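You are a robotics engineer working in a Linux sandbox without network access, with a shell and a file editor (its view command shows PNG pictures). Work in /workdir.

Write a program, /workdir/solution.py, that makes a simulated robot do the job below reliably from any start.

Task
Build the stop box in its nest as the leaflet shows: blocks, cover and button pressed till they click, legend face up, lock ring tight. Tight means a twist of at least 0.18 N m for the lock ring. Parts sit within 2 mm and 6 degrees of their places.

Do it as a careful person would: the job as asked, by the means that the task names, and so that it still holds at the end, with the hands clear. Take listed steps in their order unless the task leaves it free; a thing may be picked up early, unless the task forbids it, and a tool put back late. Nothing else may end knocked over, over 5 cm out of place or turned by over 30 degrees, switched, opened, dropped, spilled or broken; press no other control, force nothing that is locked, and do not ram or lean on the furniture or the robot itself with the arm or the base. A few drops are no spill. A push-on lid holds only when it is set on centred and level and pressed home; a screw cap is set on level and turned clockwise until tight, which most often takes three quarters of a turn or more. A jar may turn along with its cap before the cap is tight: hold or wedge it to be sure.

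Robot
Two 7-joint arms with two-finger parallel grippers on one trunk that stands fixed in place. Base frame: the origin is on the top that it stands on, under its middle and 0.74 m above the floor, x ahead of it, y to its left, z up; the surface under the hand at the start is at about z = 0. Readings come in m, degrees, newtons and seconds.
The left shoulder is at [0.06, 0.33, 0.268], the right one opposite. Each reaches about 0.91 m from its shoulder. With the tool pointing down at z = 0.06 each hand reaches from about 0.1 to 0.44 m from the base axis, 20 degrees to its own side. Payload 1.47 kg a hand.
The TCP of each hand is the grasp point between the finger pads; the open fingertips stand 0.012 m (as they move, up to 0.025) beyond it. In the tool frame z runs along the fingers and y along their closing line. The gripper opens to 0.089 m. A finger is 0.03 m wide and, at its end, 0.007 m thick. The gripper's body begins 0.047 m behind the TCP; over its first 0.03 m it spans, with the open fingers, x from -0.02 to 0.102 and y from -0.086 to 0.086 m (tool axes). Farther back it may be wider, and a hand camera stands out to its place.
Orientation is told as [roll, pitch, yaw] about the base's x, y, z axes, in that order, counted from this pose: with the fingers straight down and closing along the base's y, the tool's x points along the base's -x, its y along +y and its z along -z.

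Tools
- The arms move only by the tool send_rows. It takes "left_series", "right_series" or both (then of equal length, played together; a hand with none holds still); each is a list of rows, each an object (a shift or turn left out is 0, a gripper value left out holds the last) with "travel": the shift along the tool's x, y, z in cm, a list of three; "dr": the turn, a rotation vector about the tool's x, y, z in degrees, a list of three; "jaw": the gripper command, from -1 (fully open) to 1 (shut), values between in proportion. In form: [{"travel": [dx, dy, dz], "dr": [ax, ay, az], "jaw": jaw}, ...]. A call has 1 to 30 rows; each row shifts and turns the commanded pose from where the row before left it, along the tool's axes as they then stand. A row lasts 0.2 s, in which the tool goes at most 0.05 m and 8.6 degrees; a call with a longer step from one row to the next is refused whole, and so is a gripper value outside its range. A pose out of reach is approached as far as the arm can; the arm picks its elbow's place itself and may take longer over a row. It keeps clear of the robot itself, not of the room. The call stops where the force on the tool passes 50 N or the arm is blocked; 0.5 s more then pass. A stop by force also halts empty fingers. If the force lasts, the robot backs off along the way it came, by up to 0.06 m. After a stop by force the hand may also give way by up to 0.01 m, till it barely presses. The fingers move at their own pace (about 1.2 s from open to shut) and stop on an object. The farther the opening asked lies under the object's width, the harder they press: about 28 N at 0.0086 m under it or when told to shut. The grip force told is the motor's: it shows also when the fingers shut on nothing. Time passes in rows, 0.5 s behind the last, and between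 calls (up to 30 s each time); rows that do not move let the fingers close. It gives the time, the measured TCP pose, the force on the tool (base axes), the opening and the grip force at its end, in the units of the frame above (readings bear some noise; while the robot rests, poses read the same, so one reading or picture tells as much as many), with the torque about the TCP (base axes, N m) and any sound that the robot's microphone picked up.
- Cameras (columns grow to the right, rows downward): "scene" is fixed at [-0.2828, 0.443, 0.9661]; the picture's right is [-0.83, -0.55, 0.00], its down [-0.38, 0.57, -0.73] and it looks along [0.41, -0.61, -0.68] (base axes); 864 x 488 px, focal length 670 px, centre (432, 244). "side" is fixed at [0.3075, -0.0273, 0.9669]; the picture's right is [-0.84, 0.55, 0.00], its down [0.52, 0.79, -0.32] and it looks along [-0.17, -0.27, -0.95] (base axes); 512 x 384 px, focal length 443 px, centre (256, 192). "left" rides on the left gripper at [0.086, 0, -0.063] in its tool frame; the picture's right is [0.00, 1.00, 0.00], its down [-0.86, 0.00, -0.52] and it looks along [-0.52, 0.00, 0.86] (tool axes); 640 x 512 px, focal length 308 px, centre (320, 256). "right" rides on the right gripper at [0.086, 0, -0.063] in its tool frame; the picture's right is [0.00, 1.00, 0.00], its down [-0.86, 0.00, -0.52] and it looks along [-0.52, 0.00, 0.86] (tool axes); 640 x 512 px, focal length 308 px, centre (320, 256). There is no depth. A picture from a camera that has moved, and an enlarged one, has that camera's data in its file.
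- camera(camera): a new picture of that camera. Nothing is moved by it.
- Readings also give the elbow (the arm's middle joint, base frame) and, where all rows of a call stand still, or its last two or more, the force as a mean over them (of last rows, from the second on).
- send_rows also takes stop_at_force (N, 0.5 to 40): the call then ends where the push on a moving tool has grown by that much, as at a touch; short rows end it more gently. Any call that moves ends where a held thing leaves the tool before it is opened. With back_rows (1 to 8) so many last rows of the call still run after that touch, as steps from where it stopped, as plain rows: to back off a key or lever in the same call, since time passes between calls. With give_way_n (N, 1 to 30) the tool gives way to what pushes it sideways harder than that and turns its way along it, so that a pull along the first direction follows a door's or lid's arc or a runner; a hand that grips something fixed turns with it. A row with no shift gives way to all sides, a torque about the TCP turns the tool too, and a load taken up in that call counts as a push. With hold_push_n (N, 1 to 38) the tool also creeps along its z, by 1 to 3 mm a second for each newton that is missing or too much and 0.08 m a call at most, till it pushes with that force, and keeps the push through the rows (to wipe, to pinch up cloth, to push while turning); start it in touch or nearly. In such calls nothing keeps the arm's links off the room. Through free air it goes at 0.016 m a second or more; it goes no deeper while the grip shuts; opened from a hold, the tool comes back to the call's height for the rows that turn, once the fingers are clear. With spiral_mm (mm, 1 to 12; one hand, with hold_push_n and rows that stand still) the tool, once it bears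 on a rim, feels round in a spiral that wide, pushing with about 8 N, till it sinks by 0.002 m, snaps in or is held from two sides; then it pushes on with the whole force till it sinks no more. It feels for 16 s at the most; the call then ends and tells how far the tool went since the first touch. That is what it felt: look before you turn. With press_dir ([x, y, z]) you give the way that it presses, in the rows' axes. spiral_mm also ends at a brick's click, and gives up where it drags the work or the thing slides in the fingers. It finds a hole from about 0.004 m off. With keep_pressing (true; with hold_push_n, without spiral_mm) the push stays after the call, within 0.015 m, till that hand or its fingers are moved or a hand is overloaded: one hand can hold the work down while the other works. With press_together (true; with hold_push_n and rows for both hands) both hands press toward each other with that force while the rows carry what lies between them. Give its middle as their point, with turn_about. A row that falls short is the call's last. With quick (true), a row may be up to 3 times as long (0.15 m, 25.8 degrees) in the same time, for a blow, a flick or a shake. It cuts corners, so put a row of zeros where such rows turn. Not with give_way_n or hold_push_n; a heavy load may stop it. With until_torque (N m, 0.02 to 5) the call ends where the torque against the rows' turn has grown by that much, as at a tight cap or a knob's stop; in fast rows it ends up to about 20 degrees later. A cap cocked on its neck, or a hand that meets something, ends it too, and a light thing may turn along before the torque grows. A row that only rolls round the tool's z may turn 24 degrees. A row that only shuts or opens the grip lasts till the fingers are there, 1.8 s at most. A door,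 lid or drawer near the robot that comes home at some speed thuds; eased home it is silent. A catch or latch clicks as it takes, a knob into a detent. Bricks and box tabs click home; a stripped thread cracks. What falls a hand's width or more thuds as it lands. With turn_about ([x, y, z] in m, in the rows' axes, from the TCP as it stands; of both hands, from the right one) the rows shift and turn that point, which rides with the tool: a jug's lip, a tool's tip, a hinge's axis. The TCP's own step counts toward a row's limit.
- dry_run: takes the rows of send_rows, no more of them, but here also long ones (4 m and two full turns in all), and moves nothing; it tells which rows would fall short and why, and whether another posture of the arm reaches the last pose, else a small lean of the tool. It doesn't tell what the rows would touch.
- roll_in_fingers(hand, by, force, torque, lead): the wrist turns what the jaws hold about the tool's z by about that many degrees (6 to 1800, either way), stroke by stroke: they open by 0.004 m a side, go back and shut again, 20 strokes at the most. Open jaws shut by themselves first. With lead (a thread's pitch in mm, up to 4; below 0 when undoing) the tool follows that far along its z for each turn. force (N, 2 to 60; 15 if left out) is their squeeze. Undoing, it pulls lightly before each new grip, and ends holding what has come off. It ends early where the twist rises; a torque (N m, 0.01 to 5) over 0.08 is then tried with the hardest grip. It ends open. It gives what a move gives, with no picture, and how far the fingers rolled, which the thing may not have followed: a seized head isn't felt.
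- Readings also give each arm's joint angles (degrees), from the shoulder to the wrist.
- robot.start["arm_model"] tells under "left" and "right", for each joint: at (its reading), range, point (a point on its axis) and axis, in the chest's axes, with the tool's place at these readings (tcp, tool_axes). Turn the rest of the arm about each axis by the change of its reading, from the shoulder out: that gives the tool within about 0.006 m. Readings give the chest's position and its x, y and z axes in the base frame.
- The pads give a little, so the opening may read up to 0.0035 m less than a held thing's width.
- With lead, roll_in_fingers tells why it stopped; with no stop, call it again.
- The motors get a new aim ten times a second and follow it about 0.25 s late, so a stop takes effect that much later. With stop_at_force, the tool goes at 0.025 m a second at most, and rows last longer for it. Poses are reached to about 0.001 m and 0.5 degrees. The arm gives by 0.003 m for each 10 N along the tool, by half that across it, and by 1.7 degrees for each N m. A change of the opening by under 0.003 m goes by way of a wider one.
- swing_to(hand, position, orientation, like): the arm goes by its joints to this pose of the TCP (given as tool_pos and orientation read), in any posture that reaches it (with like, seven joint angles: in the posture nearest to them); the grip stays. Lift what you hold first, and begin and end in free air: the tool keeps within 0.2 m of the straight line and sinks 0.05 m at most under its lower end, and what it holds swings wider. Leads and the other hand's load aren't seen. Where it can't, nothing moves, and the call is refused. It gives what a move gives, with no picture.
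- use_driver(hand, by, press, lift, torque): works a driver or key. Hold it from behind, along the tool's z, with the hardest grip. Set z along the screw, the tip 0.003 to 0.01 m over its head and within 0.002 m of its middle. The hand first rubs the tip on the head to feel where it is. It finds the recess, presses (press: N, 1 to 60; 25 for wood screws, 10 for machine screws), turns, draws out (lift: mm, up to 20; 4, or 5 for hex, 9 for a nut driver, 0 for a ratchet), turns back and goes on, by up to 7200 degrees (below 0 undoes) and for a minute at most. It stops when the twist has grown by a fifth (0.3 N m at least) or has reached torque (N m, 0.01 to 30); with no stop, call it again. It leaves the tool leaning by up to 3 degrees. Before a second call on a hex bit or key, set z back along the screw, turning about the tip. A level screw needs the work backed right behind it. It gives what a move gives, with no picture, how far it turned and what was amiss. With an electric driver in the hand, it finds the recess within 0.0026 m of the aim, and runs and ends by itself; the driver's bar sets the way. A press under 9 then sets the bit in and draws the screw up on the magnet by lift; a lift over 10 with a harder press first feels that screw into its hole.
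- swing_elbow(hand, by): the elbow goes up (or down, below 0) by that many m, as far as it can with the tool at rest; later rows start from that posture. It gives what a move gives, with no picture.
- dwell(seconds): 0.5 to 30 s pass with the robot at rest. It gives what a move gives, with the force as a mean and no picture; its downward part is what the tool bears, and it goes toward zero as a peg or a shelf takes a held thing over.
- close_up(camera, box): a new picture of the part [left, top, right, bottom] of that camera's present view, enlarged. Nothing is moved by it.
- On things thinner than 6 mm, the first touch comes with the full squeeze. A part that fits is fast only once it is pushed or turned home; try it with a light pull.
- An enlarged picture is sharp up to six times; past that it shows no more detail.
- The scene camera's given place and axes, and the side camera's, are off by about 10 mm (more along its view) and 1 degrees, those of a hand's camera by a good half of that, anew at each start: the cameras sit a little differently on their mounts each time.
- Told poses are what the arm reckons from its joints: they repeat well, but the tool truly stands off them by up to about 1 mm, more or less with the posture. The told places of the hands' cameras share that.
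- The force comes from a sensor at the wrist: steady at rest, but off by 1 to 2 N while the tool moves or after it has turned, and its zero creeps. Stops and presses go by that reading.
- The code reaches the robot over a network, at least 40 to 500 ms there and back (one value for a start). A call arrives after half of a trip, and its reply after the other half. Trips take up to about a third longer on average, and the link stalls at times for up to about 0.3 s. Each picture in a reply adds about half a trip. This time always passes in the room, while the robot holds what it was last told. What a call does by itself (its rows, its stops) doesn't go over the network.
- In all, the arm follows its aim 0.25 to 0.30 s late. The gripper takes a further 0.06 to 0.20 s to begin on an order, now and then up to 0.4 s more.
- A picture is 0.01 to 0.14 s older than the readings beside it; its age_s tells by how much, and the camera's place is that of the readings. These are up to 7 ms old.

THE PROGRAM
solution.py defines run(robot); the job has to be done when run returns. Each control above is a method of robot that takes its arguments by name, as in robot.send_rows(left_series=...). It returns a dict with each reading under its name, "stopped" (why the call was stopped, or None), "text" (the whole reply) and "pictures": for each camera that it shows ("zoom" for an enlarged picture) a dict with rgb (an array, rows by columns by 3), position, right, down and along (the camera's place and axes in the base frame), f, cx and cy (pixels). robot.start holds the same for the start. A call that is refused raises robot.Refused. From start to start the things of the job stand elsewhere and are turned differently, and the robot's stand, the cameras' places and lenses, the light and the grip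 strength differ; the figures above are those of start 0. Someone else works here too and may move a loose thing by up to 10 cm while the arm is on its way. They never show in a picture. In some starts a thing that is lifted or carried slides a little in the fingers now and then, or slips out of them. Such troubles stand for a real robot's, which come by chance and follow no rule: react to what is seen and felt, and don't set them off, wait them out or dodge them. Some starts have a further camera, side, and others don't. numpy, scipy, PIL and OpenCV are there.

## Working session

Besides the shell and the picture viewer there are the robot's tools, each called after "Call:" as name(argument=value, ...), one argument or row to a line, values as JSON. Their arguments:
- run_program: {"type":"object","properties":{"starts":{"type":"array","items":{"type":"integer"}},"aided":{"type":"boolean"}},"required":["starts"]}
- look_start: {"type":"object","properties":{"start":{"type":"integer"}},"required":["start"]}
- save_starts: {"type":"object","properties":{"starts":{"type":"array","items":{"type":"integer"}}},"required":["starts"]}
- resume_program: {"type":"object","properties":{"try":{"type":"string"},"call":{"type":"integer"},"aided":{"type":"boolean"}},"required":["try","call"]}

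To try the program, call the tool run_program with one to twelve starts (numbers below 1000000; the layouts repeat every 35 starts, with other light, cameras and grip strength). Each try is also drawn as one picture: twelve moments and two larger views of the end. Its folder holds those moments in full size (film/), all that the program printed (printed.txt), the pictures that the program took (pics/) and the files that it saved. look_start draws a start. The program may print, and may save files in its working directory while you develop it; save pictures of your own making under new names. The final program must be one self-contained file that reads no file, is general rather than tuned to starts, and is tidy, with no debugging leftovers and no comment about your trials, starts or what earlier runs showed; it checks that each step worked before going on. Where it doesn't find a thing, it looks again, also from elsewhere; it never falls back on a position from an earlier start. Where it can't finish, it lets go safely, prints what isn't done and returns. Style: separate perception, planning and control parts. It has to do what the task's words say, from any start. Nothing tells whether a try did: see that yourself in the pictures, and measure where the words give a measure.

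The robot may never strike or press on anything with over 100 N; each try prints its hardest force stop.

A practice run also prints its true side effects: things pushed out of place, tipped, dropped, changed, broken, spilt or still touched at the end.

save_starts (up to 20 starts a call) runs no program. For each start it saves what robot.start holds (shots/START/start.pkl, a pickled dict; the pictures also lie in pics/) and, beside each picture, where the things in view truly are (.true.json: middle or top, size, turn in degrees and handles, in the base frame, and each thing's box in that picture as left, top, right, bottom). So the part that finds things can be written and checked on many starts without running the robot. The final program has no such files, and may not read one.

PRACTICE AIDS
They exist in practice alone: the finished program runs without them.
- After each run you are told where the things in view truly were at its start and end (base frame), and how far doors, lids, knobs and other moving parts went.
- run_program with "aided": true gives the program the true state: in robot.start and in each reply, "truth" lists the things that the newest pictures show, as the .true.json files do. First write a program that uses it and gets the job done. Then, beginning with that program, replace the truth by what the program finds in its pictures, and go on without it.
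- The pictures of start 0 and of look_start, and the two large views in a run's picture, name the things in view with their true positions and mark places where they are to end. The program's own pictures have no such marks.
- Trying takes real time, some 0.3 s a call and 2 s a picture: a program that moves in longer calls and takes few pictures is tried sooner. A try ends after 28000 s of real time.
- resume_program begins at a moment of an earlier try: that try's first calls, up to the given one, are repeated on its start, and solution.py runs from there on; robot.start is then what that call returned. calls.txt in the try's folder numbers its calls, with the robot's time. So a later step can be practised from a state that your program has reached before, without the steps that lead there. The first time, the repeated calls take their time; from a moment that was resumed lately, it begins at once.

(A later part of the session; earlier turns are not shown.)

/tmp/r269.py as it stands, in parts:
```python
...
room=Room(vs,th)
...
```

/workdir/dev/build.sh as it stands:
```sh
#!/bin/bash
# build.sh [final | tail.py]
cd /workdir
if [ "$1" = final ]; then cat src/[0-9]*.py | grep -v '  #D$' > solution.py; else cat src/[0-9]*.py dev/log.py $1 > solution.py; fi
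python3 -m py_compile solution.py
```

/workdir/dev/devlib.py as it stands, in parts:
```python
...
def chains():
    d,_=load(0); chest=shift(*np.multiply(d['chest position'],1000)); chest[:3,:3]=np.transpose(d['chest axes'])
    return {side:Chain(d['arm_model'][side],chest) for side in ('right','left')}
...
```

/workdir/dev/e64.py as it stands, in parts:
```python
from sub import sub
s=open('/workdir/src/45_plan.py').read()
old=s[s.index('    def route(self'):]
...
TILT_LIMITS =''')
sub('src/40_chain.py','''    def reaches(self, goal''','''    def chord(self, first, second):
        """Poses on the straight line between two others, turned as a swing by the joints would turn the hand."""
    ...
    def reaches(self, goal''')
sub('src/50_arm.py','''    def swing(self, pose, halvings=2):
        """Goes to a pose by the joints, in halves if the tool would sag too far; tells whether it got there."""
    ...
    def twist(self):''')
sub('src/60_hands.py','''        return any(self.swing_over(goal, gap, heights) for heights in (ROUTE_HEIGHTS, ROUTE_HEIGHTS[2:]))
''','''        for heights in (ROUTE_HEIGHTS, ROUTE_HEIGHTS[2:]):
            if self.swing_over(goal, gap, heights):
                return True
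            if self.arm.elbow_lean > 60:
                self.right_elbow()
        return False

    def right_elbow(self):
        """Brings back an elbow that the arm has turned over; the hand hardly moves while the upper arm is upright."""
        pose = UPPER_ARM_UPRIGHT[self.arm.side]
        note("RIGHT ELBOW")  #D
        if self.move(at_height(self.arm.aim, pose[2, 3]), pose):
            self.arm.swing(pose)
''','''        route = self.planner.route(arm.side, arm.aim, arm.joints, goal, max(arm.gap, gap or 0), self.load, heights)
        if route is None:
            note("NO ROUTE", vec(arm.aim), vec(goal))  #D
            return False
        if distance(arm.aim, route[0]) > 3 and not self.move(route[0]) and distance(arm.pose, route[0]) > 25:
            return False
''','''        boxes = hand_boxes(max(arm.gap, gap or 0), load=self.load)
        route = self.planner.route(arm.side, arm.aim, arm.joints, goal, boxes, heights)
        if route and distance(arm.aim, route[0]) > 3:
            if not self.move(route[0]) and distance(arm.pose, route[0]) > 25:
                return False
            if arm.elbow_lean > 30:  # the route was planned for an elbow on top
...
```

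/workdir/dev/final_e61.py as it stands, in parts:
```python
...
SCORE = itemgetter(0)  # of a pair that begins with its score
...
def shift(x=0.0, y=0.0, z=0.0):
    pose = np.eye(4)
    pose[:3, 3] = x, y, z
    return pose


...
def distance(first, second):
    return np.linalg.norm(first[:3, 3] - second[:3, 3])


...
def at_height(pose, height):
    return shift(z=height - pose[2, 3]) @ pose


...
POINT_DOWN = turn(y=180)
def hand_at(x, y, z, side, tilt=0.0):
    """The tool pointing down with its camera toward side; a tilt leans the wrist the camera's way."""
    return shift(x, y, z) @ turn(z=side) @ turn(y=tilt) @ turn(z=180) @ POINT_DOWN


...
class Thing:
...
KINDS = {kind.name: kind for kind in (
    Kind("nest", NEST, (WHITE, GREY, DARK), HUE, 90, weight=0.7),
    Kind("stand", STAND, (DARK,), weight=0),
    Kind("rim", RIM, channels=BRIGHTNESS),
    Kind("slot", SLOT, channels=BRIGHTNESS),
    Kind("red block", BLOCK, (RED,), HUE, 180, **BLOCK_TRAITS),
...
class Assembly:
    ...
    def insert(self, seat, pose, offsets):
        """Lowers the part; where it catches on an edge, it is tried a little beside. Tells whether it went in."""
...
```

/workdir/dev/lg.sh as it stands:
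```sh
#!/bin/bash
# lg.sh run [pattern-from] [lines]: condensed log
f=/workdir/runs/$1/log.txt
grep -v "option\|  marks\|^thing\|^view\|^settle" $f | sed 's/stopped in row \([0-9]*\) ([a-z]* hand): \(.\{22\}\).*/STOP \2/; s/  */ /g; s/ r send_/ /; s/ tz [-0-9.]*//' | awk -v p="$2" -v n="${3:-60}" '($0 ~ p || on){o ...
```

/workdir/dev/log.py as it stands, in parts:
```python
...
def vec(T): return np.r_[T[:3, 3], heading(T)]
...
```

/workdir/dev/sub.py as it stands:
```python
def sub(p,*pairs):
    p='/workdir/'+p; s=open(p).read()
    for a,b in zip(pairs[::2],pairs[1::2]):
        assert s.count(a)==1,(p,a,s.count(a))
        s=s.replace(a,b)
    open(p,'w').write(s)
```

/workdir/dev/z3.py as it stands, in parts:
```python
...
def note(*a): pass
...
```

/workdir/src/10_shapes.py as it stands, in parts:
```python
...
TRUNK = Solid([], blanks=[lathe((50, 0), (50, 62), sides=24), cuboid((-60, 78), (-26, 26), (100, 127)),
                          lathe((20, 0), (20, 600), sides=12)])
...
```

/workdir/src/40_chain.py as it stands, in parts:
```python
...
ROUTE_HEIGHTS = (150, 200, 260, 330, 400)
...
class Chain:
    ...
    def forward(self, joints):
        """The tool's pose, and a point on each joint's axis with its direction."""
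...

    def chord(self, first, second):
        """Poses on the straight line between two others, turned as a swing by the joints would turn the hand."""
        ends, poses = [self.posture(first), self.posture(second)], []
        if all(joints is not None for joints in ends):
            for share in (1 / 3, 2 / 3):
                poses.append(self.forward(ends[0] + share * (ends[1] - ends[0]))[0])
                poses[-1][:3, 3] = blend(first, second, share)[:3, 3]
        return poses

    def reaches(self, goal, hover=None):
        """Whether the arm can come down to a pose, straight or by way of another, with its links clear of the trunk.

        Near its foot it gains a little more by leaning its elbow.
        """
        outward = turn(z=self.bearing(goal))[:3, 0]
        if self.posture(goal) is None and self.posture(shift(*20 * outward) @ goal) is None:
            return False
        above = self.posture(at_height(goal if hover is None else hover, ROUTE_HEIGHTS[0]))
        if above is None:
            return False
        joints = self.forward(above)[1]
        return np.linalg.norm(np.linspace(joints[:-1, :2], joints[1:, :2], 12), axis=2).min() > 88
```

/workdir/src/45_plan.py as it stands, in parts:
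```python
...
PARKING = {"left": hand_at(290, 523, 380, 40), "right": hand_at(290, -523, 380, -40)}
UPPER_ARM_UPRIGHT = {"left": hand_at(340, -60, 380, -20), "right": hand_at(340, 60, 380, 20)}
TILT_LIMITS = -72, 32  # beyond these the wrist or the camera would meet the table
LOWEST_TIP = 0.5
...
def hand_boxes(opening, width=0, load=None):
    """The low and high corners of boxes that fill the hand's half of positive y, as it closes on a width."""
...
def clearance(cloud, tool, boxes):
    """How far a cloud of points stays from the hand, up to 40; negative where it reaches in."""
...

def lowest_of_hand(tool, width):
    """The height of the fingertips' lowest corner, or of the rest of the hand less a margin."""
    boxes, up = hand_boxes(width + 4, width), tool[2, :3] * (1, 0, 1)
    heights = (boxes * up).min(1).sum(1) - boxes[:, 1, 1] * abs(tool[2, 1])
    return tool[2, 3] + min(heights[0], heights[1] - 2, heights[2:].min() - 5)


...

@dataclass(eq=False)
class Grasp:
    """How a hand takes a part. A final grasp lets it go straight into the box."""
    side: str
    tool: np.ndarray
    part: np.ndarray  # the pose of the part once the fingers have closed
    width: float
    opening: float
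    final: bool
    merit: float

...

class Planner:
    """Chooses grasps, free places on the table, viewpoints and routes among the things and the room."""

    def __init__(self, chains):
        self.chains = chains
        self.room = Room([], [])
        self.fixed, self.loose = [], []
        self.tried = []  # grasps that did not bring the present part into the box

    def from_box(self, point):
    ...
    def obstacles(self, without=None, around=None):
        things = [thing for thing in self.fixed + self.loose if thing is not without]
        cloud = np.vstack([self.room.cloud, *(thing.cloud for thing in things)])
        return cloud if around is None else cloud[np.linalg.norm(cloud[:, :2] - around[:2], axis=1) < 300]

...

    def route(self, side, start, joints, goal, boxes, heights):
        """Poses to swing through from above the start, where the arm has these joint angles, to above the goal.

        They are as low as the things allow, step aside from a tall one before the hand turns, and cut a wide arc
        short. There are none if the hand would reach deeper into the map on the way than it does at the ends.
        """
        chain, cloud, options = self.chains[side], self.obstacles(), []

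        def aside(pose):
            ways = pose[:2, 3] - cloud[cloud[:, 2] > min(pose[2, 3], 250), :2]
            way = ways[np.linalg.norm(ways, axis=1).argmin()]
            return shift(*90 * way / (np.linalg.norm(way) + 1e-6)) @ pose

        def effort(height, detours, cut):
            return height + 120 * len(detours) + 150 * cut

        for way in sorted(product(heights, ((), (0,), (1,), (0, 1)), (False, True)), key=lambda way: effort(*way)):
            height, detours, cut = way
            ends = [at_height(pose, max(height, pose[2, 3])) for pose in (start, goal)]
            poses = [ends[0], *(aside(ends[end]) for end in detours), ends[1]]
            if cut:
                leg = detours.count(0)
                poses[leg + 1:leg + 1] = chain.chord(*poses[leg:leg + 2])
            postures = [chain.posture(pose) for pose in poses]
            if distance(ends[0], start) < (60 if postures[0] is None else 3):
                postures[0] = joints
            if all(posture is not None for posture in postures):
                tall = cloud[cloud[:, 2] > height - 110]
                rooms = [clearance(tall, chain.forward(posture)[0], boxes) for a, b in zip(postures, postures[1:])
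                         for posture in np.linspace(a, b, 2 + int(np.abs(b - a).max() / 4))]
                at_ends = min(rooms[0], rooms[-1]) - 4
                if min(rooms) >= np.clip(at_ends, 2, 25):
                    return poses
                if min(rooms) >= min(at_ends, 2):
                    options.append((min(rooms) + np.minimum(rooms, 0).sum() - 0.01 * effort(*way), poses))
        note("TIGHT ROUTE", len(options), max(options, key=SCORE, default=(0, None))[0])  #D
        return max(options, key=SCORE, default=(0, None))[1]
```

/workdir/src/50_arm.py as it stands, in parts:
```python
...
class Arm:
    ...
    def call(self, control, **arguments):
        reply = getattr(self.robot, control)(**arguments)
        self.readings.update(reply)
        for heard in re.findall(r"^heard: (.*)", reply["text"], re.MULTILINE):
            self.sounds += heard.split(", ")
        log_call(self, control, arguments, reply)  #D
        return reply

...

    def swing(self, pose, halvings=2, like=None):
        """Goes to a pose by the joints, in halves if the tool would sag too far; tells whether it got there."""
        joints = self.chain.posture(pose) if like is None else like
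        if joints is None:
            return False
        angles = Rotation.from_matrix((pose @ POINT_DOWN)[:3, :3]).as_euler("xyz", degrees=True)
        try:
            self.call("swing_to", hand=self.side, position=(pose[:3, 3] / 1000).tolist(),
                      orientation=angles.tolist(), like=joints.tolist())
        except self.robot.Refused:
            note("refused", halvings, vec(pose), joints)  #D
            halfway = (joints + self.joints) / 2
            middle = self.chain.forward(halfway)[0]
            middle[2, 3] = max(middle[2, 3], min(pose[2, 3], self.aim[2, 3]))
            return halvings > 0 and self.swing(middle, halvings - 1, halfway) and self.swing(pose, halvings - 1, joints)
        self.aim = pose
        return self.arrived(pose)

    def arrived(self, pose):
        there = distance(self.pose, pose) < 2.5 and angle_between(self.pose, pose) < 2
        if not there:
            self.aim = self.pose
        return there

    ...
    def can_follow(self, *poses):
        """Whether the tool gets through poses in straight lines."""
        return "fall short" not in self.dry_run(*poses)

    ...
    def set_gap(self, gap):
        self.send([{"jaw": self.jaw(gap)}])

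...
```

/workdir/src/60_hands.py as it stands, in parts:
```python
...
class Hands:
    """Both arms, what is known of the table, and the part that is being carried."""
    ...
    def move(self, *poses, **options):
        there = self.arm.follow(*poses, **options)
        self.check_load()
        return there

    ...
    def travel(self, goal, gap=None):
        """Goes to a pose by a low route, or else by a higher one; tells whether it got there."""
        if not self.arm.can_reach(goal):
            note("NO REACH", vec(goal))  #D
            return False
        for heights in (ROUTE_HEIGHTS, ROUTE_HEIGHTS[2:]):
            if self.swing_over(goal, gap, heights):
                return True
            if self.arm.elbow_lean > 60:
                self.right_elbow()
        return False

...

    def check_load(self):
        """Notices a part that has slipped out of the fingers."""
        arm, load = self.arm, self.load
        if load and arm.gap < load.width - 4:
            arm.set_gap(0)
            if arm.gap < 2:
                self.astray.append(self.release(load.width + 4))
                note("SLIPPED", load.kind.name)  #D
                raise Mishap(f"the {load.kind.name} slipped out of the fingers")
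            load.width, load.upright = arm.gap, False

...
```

```bash
cd /workdir/dev; ./lg.sh 071_start250 "^STEP" 900 | grep -B14 -A22 "pop" | cut -c1-150; cat >> /tmp/r269.py <<'E'
import zlib,base64
open('/tmp/room269.txt','w').write('HEIGHTS=%r\n'%base64.b64encode(zlib.compress(room.heights.astype(np.int16).tobytes())))
E
python3 /tmp/r269.py >/dev/null; (cat /tmp/room269.txt; cat <<'E'
def run(robot):
    import zlib,base64
    hands = Hands(robot); room = hands.planner.room
    room.heights = np.frombuffer(zlib.decompress(base64.b64decode(HEIGHTS)), np.int16).reshape(room.heights.shape).astype(int)
    lowest = ndimage.minimum_filter(room.heights, 3)
    room.cloud = np.vstack([TRUNK.cloud, *[np.insert(room.cells[(lowest <= level) & (level <= room.heights)], 2, level, axis=1) for level in range(12, 601, 12)]])
    hands.planner.fixed = [Thing(KINDS["nest"], shift(332, -365, 0))]
    print(hands.arm.joints)
    print(hands.travel(hand_at(234.3, -111.5, 90, -80, 60)), hands.arm.joints)
    print(hands.travel(hand_at(234.3, -111.5, 90, -80, 30)), hands.arm.joints)
E
) > /tmp/tail.py; ./build.sh /tmp/tail.py
```

```text
 131.2  1 [ 268. -485.8 54.3 -7.7] F [0.2 0.1 0.6] gap 34.0 25.1 J [-20 -2 171 -28]
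 132.4  3 [ 267.6 -485.6 59.4 -7.7] F [-0.1 -0.1 -0.3] gap 34.0 25.1 J [-22 -2 170 -28]
 133.8  4 [ 268. -485.9 109.1 -7.7] F [ 0. -0.3 -0.1] gap 34.0 25.2 J [-32 -2 167 -28]
 134.9  2 [ 267.2 -485.7 150. -7.7] F [-0.1 -0.2 -0.2] gap 34.0 25.4 J [-38 -2 164 -28]
 137.8 r swing 0 [ 232.6 -388.2 149.6 -89.8] F [-1.2 0.4 -0.2] gap 34.0 24.4 J [-65 -8 174 78]
 138.7  1 [ 232.9 -387.9 127.1 -89.8] F [-1.3 0.6 -0.1] gap 34.0 25.1 J [-63 -8 178 78]
 140.1  4 [ 232.3 -388.5 111.9 -89.7] F [-0.2 -0.1 -0.1] gap 34.0 24.7 J [-61 -9 180 77]
fit red block [-0.02 -0.24 -0.67 0.03 0.1 -0.02] 0.87
ASKEW red block 0.1 [-0.02 -0.24 16.68]
box [ 0.13 -0.01 0. ] yaw 0.3 [1. 0.53 0. 0.48]
 141.9 r dwell 0 [ 232.5 -388.4 112.2 -89.7] F [-0.2 0. -0.1] gap 34.0 25.2 J [-61 -9 180 77]
 142.7  1 [ 232.5 -388.4 112.2 -89.7] F [-0.1 0. -0.1] gap 34.0 25.2 J [-61 -9 180 77]
 148.5  26 [ 232.9 -388.4 64.5 -89.8] F [-0.1 0.5 -0.9] gap 34.0 24.9 J [-64 -54 181 105] heard: snap STOP the force on the tool 
insert [0 0] short by 0.9
 149.7  1 [ 232.9 -388.3 65.4 -89.8] F [0.1 0. 0. ] gap 44.0 0.0 J [-64 -54 181 105] heard: pop
 151.1  4 [ 232.6 -388.7 115.6 -89.8] F [ 0. -0.1 -0.3] gap 44.0 0.0 J [-74 -42 177 104]
fit red block [-0.12 0.08 1.43 -0. 0. 0.06] 0.89
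 152.6  1 [ 232.5 -388.5 115.2 -89.8] F [ 0.2 0. -0.1] gap 14.0 0.1 J [-74 -42 177 104]
 154.2  5 [ 232.8 -388. 82.1 -89.7] F [ 0. 0. -0.1] gap 14.0 0.1 J [-68 -49 180 104]
 156.3  18 [ 233.2 -388.9 76.7 -89.7] F [0.1 0.2 1. ] gap 14.0 0.1 J [-67 -50 180 103] STOP the force on the tool 
press 2 at 0.8
 157.2  1 [ 232.8 -388.3 81. -89.7] F [0.2 0.1 0. ] gap 14.0 0.0 J [-68 -49 180 103]
 158.0  1 [ 232.8 -388.4 81. -89.7] F [ 0. -0.1 -0.1] gap 14.0 0.1 J [-68 -49 180 103]
 160.0  18 [ 233.2 -387.9 76.3 -89.7] F [-0.1 -0.1 0. ] gap 14.0 0.1 J [-67 -50 180 103] heard: snap STOP the force on the tool 
press 3 at 0.4
 160.8  1 [ 232.8 -387.9 81. -89.7] F [0. 0.2 0.1] gap 14.0 0.1 J [-68 -49 180 103]
 161.8  2 [ 232.6 -387.6 106.1 -89.7] F [-0.1 0.2 -0.2] gap 14.0 0.2 J [-72 -43 178 103]
STEP gland
GRASP gland right [ 159.36 -155.8 0. -138. ] lean 0 tool [ 164.56 -151.11 25.81 42. ] tilt 0 26 42 False cost 2
 163.3  2 [ 233.3 -387.4 150.1 -89.6] F [ 0. 0.1 -0.3] gap 14.0 0.1 J [-76 -36 172 104]
 164.8  1 [ 233.4 -387.5 150. -89.6] F [-0.1 0.1 -0.2] gap 42.0 0.1 J [-76 -36 172 104]
 167.2 r swing 0 [ 164.4 -150.6 150.2 42. ] F [ 1.1 -0.5 0. ] gap 42.0 0.1 J [-55 -4 171 22]
 168.4  3 [ 164.4 -151.6 80.6 41.9] F [ 0.7 -0.6 -0.1] gap 42.0 0.3 J [-44 -5 179 21]
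fit gland [-0.25 -0.66 0. -0. -0. 1.9 ] 0.91
GRASP gland right [ 147.7 -169.84 0. 83.9 ] lean 0 tool [ 153.89 -158.23 28.46 173.9 ] tilt 15 33.8 49.8 False cost 6
 171.0  3 [ 164.3 -151.1 149.5 41.9] F [ 0.8 -0.3 -0.2] gap 42.0 0.0 J [-56 -4 172 21]
 172.2  1 [ 164.4 -151. 149.5 41.9] F [ 0.8 -0.6 -0.2] gap 50.0 0.0 J [-55 -4 172 21]
```

Call:
resume_program(
  try="070_start269",
  call=183,
)

```text
start 269: the program ran to its end; ended at 211 s after 13 calls; force stops 0; side effects: sb block0 is still touched; picture: runs/072_start269/film.png
truly, at the start (base frame, m): cable gland middle [0.307, -0.228, 0.01], turned 163.0 degrees; legend plate middle [0.358, -0.06, 0.018], turned -90.0 degrees; stop box cover middle [0.407, -0.513, 0.031], turned -76.0 degrees; lock ring middle [0.394, -0.218, 0.005], turned 175.0 degrees; mushroom button middle [0.212, -0.249, 0.014], turned 91.0 degrees; red contact block middle [0.227, -0.079, 0.022], turned 54.0 degrees; green contact block middle [0.169, -0.112, 0.022], turned 36.0 degrees; red contact block middle [0.38, -0.134, 0.022], turned 45.0 degrees; leaflet middle [0.595, -0.274, 0.133], turned -93.0 degrees; worn brake disc middle [0.283, 0.09, 0.008], turned -80.0 degrees; stop box base middle [0.333, -0.365, 0.021], turned -90.0 degrees; safety goggles middle [0.518, -0.88, 0.257], turned -80.0 degrees; leaflet middle [0.622, 0.295, 0.133], turned -90.0 degrees
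truly, at the end (base frame, m): cable gland middle [0.307, -0.228, 0.01], turned 163.0 degrees; legend plate middle [0.358, -0.06, 0.018], turned -90.0 degrees; stop box cover middle [0.407, -0.513, 0.031], turned -76.0 degrees; lock ring middle [0.394, -0.218, 0.005], turned 175.0 degrees; mushroom button middle [0.212, -0.249, 0.014], turned 91.0 degrees; red contact block middle [0.358, -0.045, 0.346], turned -74.0 degrees; green contact block middle [0.333, -0.365, 0.032], turned -90.0 degrees; red contact block middle [0.333, -0.349, 0.032], turned -90.0 degrees; joint cover middle [0.323, 0.225, 0.083], turned -90.0 degrees; worn brake disc middle [0.283, 0.09, 0.008], turned -80.0 degrees; leaflet middle [0.595, -0.274, 0.133], turned -93.0 degrees
[  82.4   19.6 -122.4  162.8  -89.8  -32.4   64.4]
False [  98.3   38.2  -96.4   79.4 -141.5  -94.6  175.2]
False [  97.9   38.3  -95.7   78.5 -140.8  -95.   175.1]
```

```bash
cd /workdir; cat runs/072_start269/log.txt | cut -c1-220
```

```text
    194.7 r send_ 2 [ 392.7 -417.   150.2   -4.3] F [-0.3 -0.5 -0.1] tz 0.02 gap 12.0 24.8 J [  30 -127  155   85]
refused 2 [ 234.3  -111.5   150.03  -80.  ] [ 19.52 -33.5   -9.93 174.93  67.09  62.14  44.21]
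refused 1 [ 367.13 -403.11  150.03  -62.58] [ 51.56  -1.6  -68.26 165.16 -19.31   9.32  64.5 ]
refused 0 [ 432.2  -449.4   150.03  -37.14] [ 67.58  14.35 -97.43 160.28 -62.5  -17.09  74.65]
RIGHT ELBOW
    200.8 r send_ 30 [353.9 -55.5 379.1  14.2] F [ 0.4 -0.5 -0.1] tz 0.0 gap 12.0 24.7 J [ 38 -96  80 176]
    202.1 r send_ 1 [354.4 -56.3 380.8  14.2] F [ 0.2 -0.3 -0.1] tz 0.0 gap 12.0 25.6 J [ 38 -97  79 175]
TIGHT ROUTE 0 0
NO ROUTE [354.4 -56.3 380.8  14.2] [ 234.3 -111.5   90.   -80. ]
RIGHT ELBOW
    203.9 r send_ 6 [353.3 -53.3 378.4  14.7] F [ 0.3 -0.3  0. ] tz 0.0 gap 12.0 25.1 J [ 38 -96  79 175]
    206.2 r send_ 1 [353.3 -53.6 380.5  14.7] F [ 0.2 -0.4  0. ] tz 0.0 gap 12.0 24.1 J [ 38 -96  79 175]
TIGHT ROUTE 0 0
NO ROUTE [353.3 -53.6 380.5  14.7] [ 234.3 -111.5   90.   -80. ]
RIGHT ELBOW
    208.0 r send_ 6 [353.1 -50.2 378.7  15.1] F [ 0.4 -0.5 -0.2] tz 0.0 gap 12.0 24.7 J [ 38 -96  79 175]
    209.2 r send_ 1 [352.7 -50.1 380.9  15.1] F [ 0.5 -0.6  0. ] tz 0.01 gap 12.0 25.3 J [ 38 -96  78 175]
TIGHT ROUTE 0 0
NO ROUTE [352.7 -50.1 380.9  15.1] [ 234.3 -111.5   90.   -80. ]
RIGHT ELBOW
    210.9 r send_ 6 [351.9 -47.3 379.7  15.6] F [ 0.4 -0.7 -0.1] tz 0.01 gap 12.0 25.1 J [ 38 -96  78 175]
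```

```bash
cd /workdir/dev; cat > e65.py <<'E'
from sub import sub
s=open('/workdir/src/40_chain.py').read()
sub('src/40_chain.py',s[s.index('    def chord(self'):s.index('    def reaches(self')],'''    def chord(self, first, last):
        """Postures between two others that keep the tool on a straight line, however it turns on the way."""
        count = max(3, int(np.abs(last - first).max() / 30))
        places = np.linspace(*(self.forward(joints)[0][:3, 3] for joints in (first, last)), count + 1)
        for place, joints in zip(places[1:-1], np.linspace(first, last, count + 1)[1:-1]):
            for _ in range(12):
                tool, points, axes = self.forward(joints)
                step = np.linalg.pinv(np.radians(np.cross(axes, tool[:3, 3] - points)).T) @ (place - tool[:3, 3])
                joints = np.clip(joints + step / max(1, np.abs(step).max() / 10), *self.limits.T)
            yield joints

''')
s=open('/workdir/src/45_plan.py').read()
old=s[s.index('    def route(self'):]
new='''    def route(self, side, start, joints, goal, boxes, heights):
        """Postures to swing through from above the start, where the arm has these joint angles, to above the goal.

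        They are as low as the things allow, step aside from a tall one before the hand turns, and cut a wide arc
        short. There are none if the hand would reach deeper into the map on the way than it does at the ends.
        """
        chain, cloud, options = self.chains[side], self.obstacles(), []

        def aside(pose):
            ways = pose[:2, 3] - cloud[cloud[:, 2] > min(pose[2, 3], 250), :2]
            way = ways[np.linalg.norm(ways, axis=1).argmin()]
            return shift(*90 * way / (np.linalg.norm(way) + 1e-6)) @ pose

        def effort(height, detours, cut):
            return height + 120 * len(detours) + 150 * cut

        for way in sorted(product(heights, ((), (0,), (1,), (0, 1)), (False, True)), key=lambda way: effort(*way)):
            height, detours, cut = way
            ends = [at_height(pose, max(height, pose[2, 3])) for pose in (start, goal)]
            postures = [chain.posture(pose) for pose in (ends[0], *(aside(ends[end]) for end in detours), ends[1])]
            if distance(ends[0], start) < (60 if postures[0] is None else 3):
                postures[0] = joints
            if any(posture is None for posture in postures):
                continue
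            if cut:
                leg = detours.count(0)
                postures[leg + 1:leg + 1] = chain.chord(*postures[leg:leg + 2])
            tools = [chain.forward(posture)[0] for a, b in zip(postures, postures[1:])
                     for posture in np.linspace(a, b, 2 + int(np.abs(b - a).max() / 4))]
            if min(lowest_of_hand(tool, 0) for tool in tools) < height - 110:
                continue
            tall = cloud[cloud[:, 2] > height - 110]
            rooms = [clearance(tall, tool, boxes) for tool in tools]
            at_ends, route = min(rooms[0], rooms[-1]) - 4, Route(ends[0], postures[1:], ends[1])
            if min(rooms) >= np.clip(at_ends, 2, 25):
                return route
            if min(rooms) >= min(at_ends, 2):
                options.append((min(rooms) + np.minimum(rooms, 0).sum() - 0.01 * effort(*way), route))
        note("TIGHT ROUTE", len(options), max(options, key=SCORE, default=(0, None))[0])  #D
        return max(options, key=SCORE, default=(0, None))[1]

'''
sub('src/45_plan.py',old,new,
'''UPPER_ARM_UPRIGHT = {"left": hand_at(340, -60, 380, -20), "right": hand_at(340, 60, 380, 20)}
''','',
'''class Planner:
''','''@dataclass
class Route:
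    """A way for a hand: it rises to the first pose and swings through postures to the last."""
    first: np.ndarray
    postures: list
    last: np.ndarray


class Planner:
''',
'''        """Postures to swing through from above the start, where the arm has these joint angles, to above the goal.

        They are as low as the things allow, step aside from a tall one before the hand turns, and cut a wide arc
        short. There are none if the hand would reach deeper into the map on the way than it does at the ends.
''','''        """A route from above the start, where the arm has these joint angles, to above the goal.

        It is as low as the things allow, steps aside from a tall one before the hand turns, and cuts a wide arc
        short. There is none if the hand would reach deeper into the map on the way than it does at the ends.
''')
s=open('/workdir/src/50_arm.py').read()
sub('src/50_arm.py',s[s.index('    def swing(self'):s.index('    def arrived(self')],'''    def swing(self, joints, halvings=2):
        """Goes to a posture by the joints, in halves if the tool would sag too far; tells whether it got there."""
        pose = self.chain.forward(joints)[0]
        angles = Rotation.from_matrix((pose @ POINT_DOWN)[:3, :3]).as_euler("xyz", degrees=True)
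        try:
            self.call("swing_to", hand=self.side, position=(pose[:3, 3] / 1000).tolist(),
                      orientation=angles.tolist(), like=joints.tolist())
        except self.robot.Refused:
            note("refused", halvings, vec(pose), joints)  #D
            halves = *self.chain.chord(self.joints, joints), joints
            return halvings > 0 and all(self.swing(half, halvings - 1) for half in halves)
        self.aim = pose
        return self.arrived(pose)

''')
E
echo
```

```text
(no output)
```

```bash
cd /workdir/dev; cat > e65.py <<'E'
from sub import sub
s=open('/workdir/src/40_chain.py').read()
sub('src/40_chain.py',s[s.index('    def chord(self'):s.index('    def reaches(self')],'''    def chord(self, first, last):
        """Postures between two others that keep the tool on a straight line, however it turns on the way."""
        count = max(3, int(np.abs(last - first).max() / 30))
        places = np.linspace(*(self.forward(joints)[0][:3, 3] for joints in (first, last)), count + 1)
        for place, joints in zip(places[1:-1], np.linspace(first, last, count + 1)[1:-1]):
            for _ in range(12):
                tool, points, axes = self.forward(joints)
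                step = np.linalg.pinv(np.radians(np.cross(axes, tool[:3, 3] - points)).T) @ (place - tool[:3, 3])
                joints = np.clip(joints + step / max(1, np.abs(step).max() / 10), *self.limits.T)
            yield joints

''')
s=open('/workdir/src/45_plan.py').read()
old=s[s.index('    def route(self'):]
new='''    def route(self, side, start, joints, goal, boxes, heights):
        """The pose to rise to from the start, where the arm has these joint angles, and postures to swing through.

        They lead to above the goal, as low as the things allow; they step aside from a tall one before the hand
        turns, and cut a wide arc short. There are none if the hand would reach deeper into the map than at the ends.
        """
        chain, cloud, options = self.chains[side], self.obstacles(), []

        def aside(pose):
            ways = pose[:2, 3] - cloud[cloud[:, 2] > min(pose[2, 3], 250), :2]
            way = ways[np.linalg.norm(ways, axis=1).argmin()]
            return shift(*90 * way / (np.linalg.norm(way) + 1e-6)) @ pose

        def effort(height, detours, cut):
            return height + 120 * len(detours) + 150 * cut

        for way in sorted(product(heights, ((), (0,), (1,), (0, 1)), (False, True)), key=lambda way: effort(*way)):
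            height, detours, cut = way
            ends = [at_height(pose, max(height, pose[2, 3])) for pose in (start, goal)]
            postures = [chain.posture(pose) for pose in (ends[0], *(aside(ends[end]) for end in detours), ends[1])]
            if distance(ends[0], start) < (60 if postures[0] is None else 3):
                postures[0] = joints
            if any(posture is None for posture in postures):
                continue
            if cut:
                leg = detours.count(0)
                postures[leg + 1:leg + 1] = chain.chord(*postures[leg:leg + 2])
            tools = [chain.forward(posture)[0] for a, b in zip(postures, postures[1:])
                     for posture in np.linspace(a, b, 2 + int(np.abs(b - a).max() / 4))]
            lowest = np.min([lowest_corners(tool, boxes) for tool in tools])
            if lowest < 50:
                continue
            tall = cloud[cloud[:, 2] > lowest - 30]
            rooms = [clearance(tall, tool, boxes) for tool in tools]
            at_ends, route = min(rooms[0], rooms[-1]) - 4, (ends[0], postures[1:])
            if min(rooms) >= np.clip(at_ends, 2, 25):
                return route
            if min(rooms) >= min(at_ends, 2):
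                options.append((min(rooms) + np.minimum(rooms, 0).sum() - 0.01 * effort(*way), route))
        note("TIGHT ROUTE", len(options), max(options, key=SCORE, default=(0, None))[0])  #D
        return max(options, key=SCORE, default=(0, (start, [])))[1]

'''
sub('src/45_plan.py',old,new,
'''UPPER_ARM_UPRIGHT = {"left": hand_at(340, -60, 380, -20), "right": hand_at(340, 60, 380, 20)}
''','',
'''def lowest_of_hand(tool, width):
    """The height of the fingertips' lowest corner, or of the rest of the hand less a margin."""
    boxes, up = hand_boxes(width + 4, width), tool[2, :3] * (1, 0, 1)
    heights = (boxes * up).min(1).sum(1) - boxes[:, 1, 1] * abs(tool[2, 1])
    return tool[2, 3] + min(heights[0], heights[1] - 2, heights[2:].min() - 5)
''','''def lowest_corners(tool, boxes):
    return tool[2, 3] + (boxes * tool[2, :3] * (1, 0, 1)).min(1).sum(1) - boxes[:, 1, 1] * abs(tool[2, 1])


def lowest_of_hand(tool, width):
    """The height of the fingertips' lowest corner, or of the rest of the hand less a margin."""
    heights = lowest_corners(tool, hand_boxes(width + 4, width))
    return min(heights[0], heights[1] - 2, heights[2:].min() - 5)
''')
s=open('/workdir/src/50_arm.py').read()
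sub('src/50_arm.py',s[s.index('    def swing(self'):s.index('    def arrived(self')],'''    def swing(self, joints, halvings=2):
        """Goes to a posture by the joints, in halves if the arc is too wide; tells whether it got there."""
        pose = self.chain.forward(joints)[0]
        angles = Rotation.from_matrix((pose @ POINT_DOWN)[:3, :3]).as_euler("xyz", degrees=True)
        try:
            self.call("swing_to", hand=self.side, position=(pose[:3, 3] / 1000).tolist(),
                      orientation=angles.tolist(), like=joints.tolist())
        except self.robot.Refused:
            note("refused", halvings, vec(pose), joints)  #D
            return halvings > 0 and all(self.swing(half, halvings - 1) for half in ((self.joints + joints) / 2, joints))
        self.aim = pose
        return self.arrived(pose)

''')
s=open('/workdir/src/60_hands.py').read()
sub('src/60_hands.py',s[s.index('        for heights in (ROUTE_HEIGHTS, ROUTE_HEIGHTS[2:]):'):s.index('    def check_load')],
'''        return any(self.swing_over(goal, gap, heights) for heights in (ROUTE_HEIGHTS, ROUTE_HEIGHTS[2:]))

    def swing_over(self, goal, gap, heights):
        """Rises, swings over and comes down to a pose; tells whether it got there."""
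        arm = self.arm
        boxes = hand_boxes(max(arm.gap, gap or 0), load=self.load)
        above, postures = self.planner.route(arm.side, arm.aim, arm.joints, goal, boxes, heights)
        if distance(arm.aim, above) > 3:
            if not self.move(above) and distance(arm.pose, above) > 25:
                return False
            if arm.elbow_lean > 30:  # the route was planned for an elbow on top
                postures = self.planner.route(arm.side, arm.aim, arm.joints, goal, boxes, [arm.aim[2, 3]])[1]
        if not postures:
            note("NO ROUTE", vec(arm.aim), vec(goal))  #D
            return False
        if gap is not None and abs(arm.gap - gap) > 2:
            arm.set_gap(gap)
        for posture in postures:
            there = arm.swing(posture)
            self.check_load()
            if not there:
                return False
        return distance(arm.aim, goal) < 0.1 or arm.can_follow(goal) and self.move(goal)

''')
E
PYTHONPATH=.:$PYTHONPATH python3 e65.py; grep -n "\.swing(" ../src/*.py t_*.py; ./build.sh /tmp/tail.py
```

```text
../src/50_arm.py:98:            return halvings > 0 and all(self.swing(half, halvings - 1) for half in ((self.joints + joints) / 2, joints))
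../src/60_hands.py:67:            there = arm.swing(posture)
```

Call:
resume_program(
  try="070_start269",
  call=183,
)

```text
start 269: the program ran to its end; ended at 212 s after 18 calls; force stops 0; side effects: sb block0 is still touched; picture: runs/073_start269/film.png
truly, at the start (base frame, m): cable gland middle [0.307, -0.228, 0.01], turned 163.0 degrees; legend plate middle [0.358, -0.06, 0.018], turned -90.0 degrees; stop box cover middle [0.407, -0.513, 0.031], turned -76.0 degrees; lock ring middle [0.394, -0.218, 0.005], turned 175.0 degrees; mushroom button middle [0.212, -0.249, 0.014], turned 91.0 degrees; red contact block middle [0.227, -0.079, 0.022], turned 54.0 degrees; green contact block middle [0.169, -0.112, 0.022], turned 36.0 degrees; red contact block middle [0.38, -0.134, 0.022], turned 45.0 degrees; leaflet middle [0.595, -0.274, 0.133], turned -93.0 degrees; worn brake disc middle [0.283, 0.09, 0.008], turned -80.0 degrees; stop box base middle [0.333, -0.365, 0.021], turned -90.0 degrees; safety goggles middle [0.518, -0.88, 0.257], turned -80.0 degrees; leaflet middle [0.622, 0.295, 0.133], turned -90.0 degrees
truly, at the end (base frame, m): cable gland middle [0.307, -0.228, 0.01], turned 163.0 degrees; legend plate middle [0.358, -0.06, 0.018], turned -90.0 degrees; stop box cover middle [0.407, -0.513, 0.031], turned -76.0 degrees; lock ring middle [0.394, -0.218, 0.005], turned 175.0 degrees; mushroom button middle [0.212, -0.249, 0.014], turned 91.0 degrees; red contact block middle [0.231, -0.093, 0.055], turned -170.0 degrees; green contact block middle [0.333, -0.365, 0.032], turned -90.0 degrees; red contact block middle [0.333, -0.349, 0.032], turned -90.0 degrees; worn brake disc middle [0.283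, 0.09, 0.008], turned -80.0 degrees; stop box base middle [0.333, -0.365, 0.021], turned -90.0 degrees; joint cover middle [0.323, 0.225, 0.083], turned -90.0 degrees; leaflet middle [0.595, -0.274, 0.133], turned -93.0 degrees
[  82.4   19.6 -122.4  162.8  -89.8  -32.4   64.4]
True [ 22.5 -13.8 -10.8 172.5  78.8  59.   24.9]
True [ 51.4 -31.8 -12.8 176.   45.7  27.1  79.7]
```

```bash
cd /workdir; cat runs/073_start269/log.txt | cut -c1-220
```

```text
    194.7 r send_ 2 [ 392.7 -417.   150.2   -4.3] F [-0.3 -0.5 -0.1] tz 0.02 gap 12.0 25.0 J [  30 -127  155   85]
    196.6 r swing 0 [ 374.6 -353.4  149.9  -35.3] F [-0.3  0.5  0. ] tz -0.06 gap 12.0 24.9 J [  22 -123  171   78]
    198.0 r swing 0 [ 378.8 -319.3  162.5  -53.2] F [-0.3  0.9  0.2] tz -0.13 gap 12.0 24.8 J [ -10 -103  178   69]
    200.4 r swing 0 [ 338.5 -226.8  149.7  -52.1] F [0.5 0.2 0.5] tz 0.02 gap 12.0 24.9 J [-55 -54 176  60]
    201.9 r swing 0 [ 320.3 -163.   150.2  -51.5] F [ 0.8 -0.4  0.2] tz 0.04 gap 12.0 25.0 J [-33 -35 163  54]
    203.2 r swing 0 [302.7 -99.7 150.2 -60.4] F [ 0.9 -0.4  0.5] tz 0.04 gap 12.0 25.3 J [-22 -20 160  48]
    204.7 r swing 0 [284.9 -37.1 150.  -80.4] F [ 0.8 -0.3  0.5] tz 0.05 gap 12.0 24.9 J [-14   0 160  40]
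    205.9 r swing 0 [ 234.3 -112.   149.8  -80.3] F [ 1.  -0.2  0.4] tz 0.08 gap 12.0 24.5 J [-34  -9 175  44]
    207.2 r send_ 3 [ 233.8 -111.7   89.9  -80.3] F [ 0.7 -0.2  0.4] tz 0.05 gap 12.0 25.0 J [-14 -11 172  25]
    208.5 r send_ 3 [ 234.3 -111.5  149.6  -80.3] F [ 1.  -0.2  0.6] tz 0.07 gap 12.0 25.0 J [-33  -9 175  44]
refused 2 [ 234.3 -111.5  150.   -80. ] [ 42.69 -46.05  -8.58 173.57  31.19  42.68  94.53]
    209.8 r swing 0 [ 220.7 -118.9  135.4  -82.2] F [ 0.7 -0.2  0.3] tz 0.03 gap 12.0 25.1 J [-40  -9 174  70]
    211.1 r swing 0 [ 234.7 -111.6  150.1  -79.7] F [ 0.5 -0.2  0.1] tz -0.01 gap 12.0 24.3 J [-46  -7 173  93]
    212.4 r send_ 3 [ 234.2 -111.1   89.5  -79.8] F [0.6 0.  0.4] tz 0.02 gap 12.0 24.7 J [-32 -13 176  80]
```

```bash
cd /workdir/dev; cat t_fault.py; (echo 'FAULT_SEED=7401; FAULT_KINDS=None; FAULT_COUNT=3; FAULT_WHEN=(1,2,2,3,3,4,5,6)'; cat t_fault.py) > /tmp/tail.py; ./build.sh /tmp/tail.py
```

```text
# Practice only: makes carried parts fall, to exercise the recovery.
_Hands = Hands
class Hands(_Hands):
    def survey(self, kinds):
        nest = _Hands.survey(self, kinds)
        self.rng = np.random.default_rng(int(self.arm.camera.mount[0, 3] * 1e5) + FAULT_SEED)
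        names = FAULT_KINDS or list(self.rng.choice(["red block", "green block", "gland", "cover", "legend", "ring", "button"], FAULT_COUNT, replace=False))
        self.faults = {n: int(self.rng.choice(FAULT_WHEN)) for n in names}
        note("FAULTS", self.faults)
        return nest
    def check_load(self):
        load, arm = self.load, self.arm
        if load and load.grasp.final and load.kind.name in self.faults:
            self.faults[load.kind.name] -= 1
            if self.faults[load.kind.name] <= 0:
                del self.faults[load.kind.name]
                note("FAULT", load.kind.name, vec(arm.pose))
                high = arm.pose[2, 3] > 140
                way = self.rng.uniform(-24, 24, 2) * high
                rows = arm.rows([shift(*way, 3) @ arm.aim @ turn(*self.rng.uniform(-1, 1, 3) * (14, 14, 20) * high)], 8, 5)
                rows[0]["jaw"] = arm.jaw(load.width + 6)
                arm.play(rows); arm.set_gap(load.width + 6); arm.follow(shift(z=0 if high else 40) @ arm.aim); arm.set_gap(0)
        _Hands.check_load(self)
```

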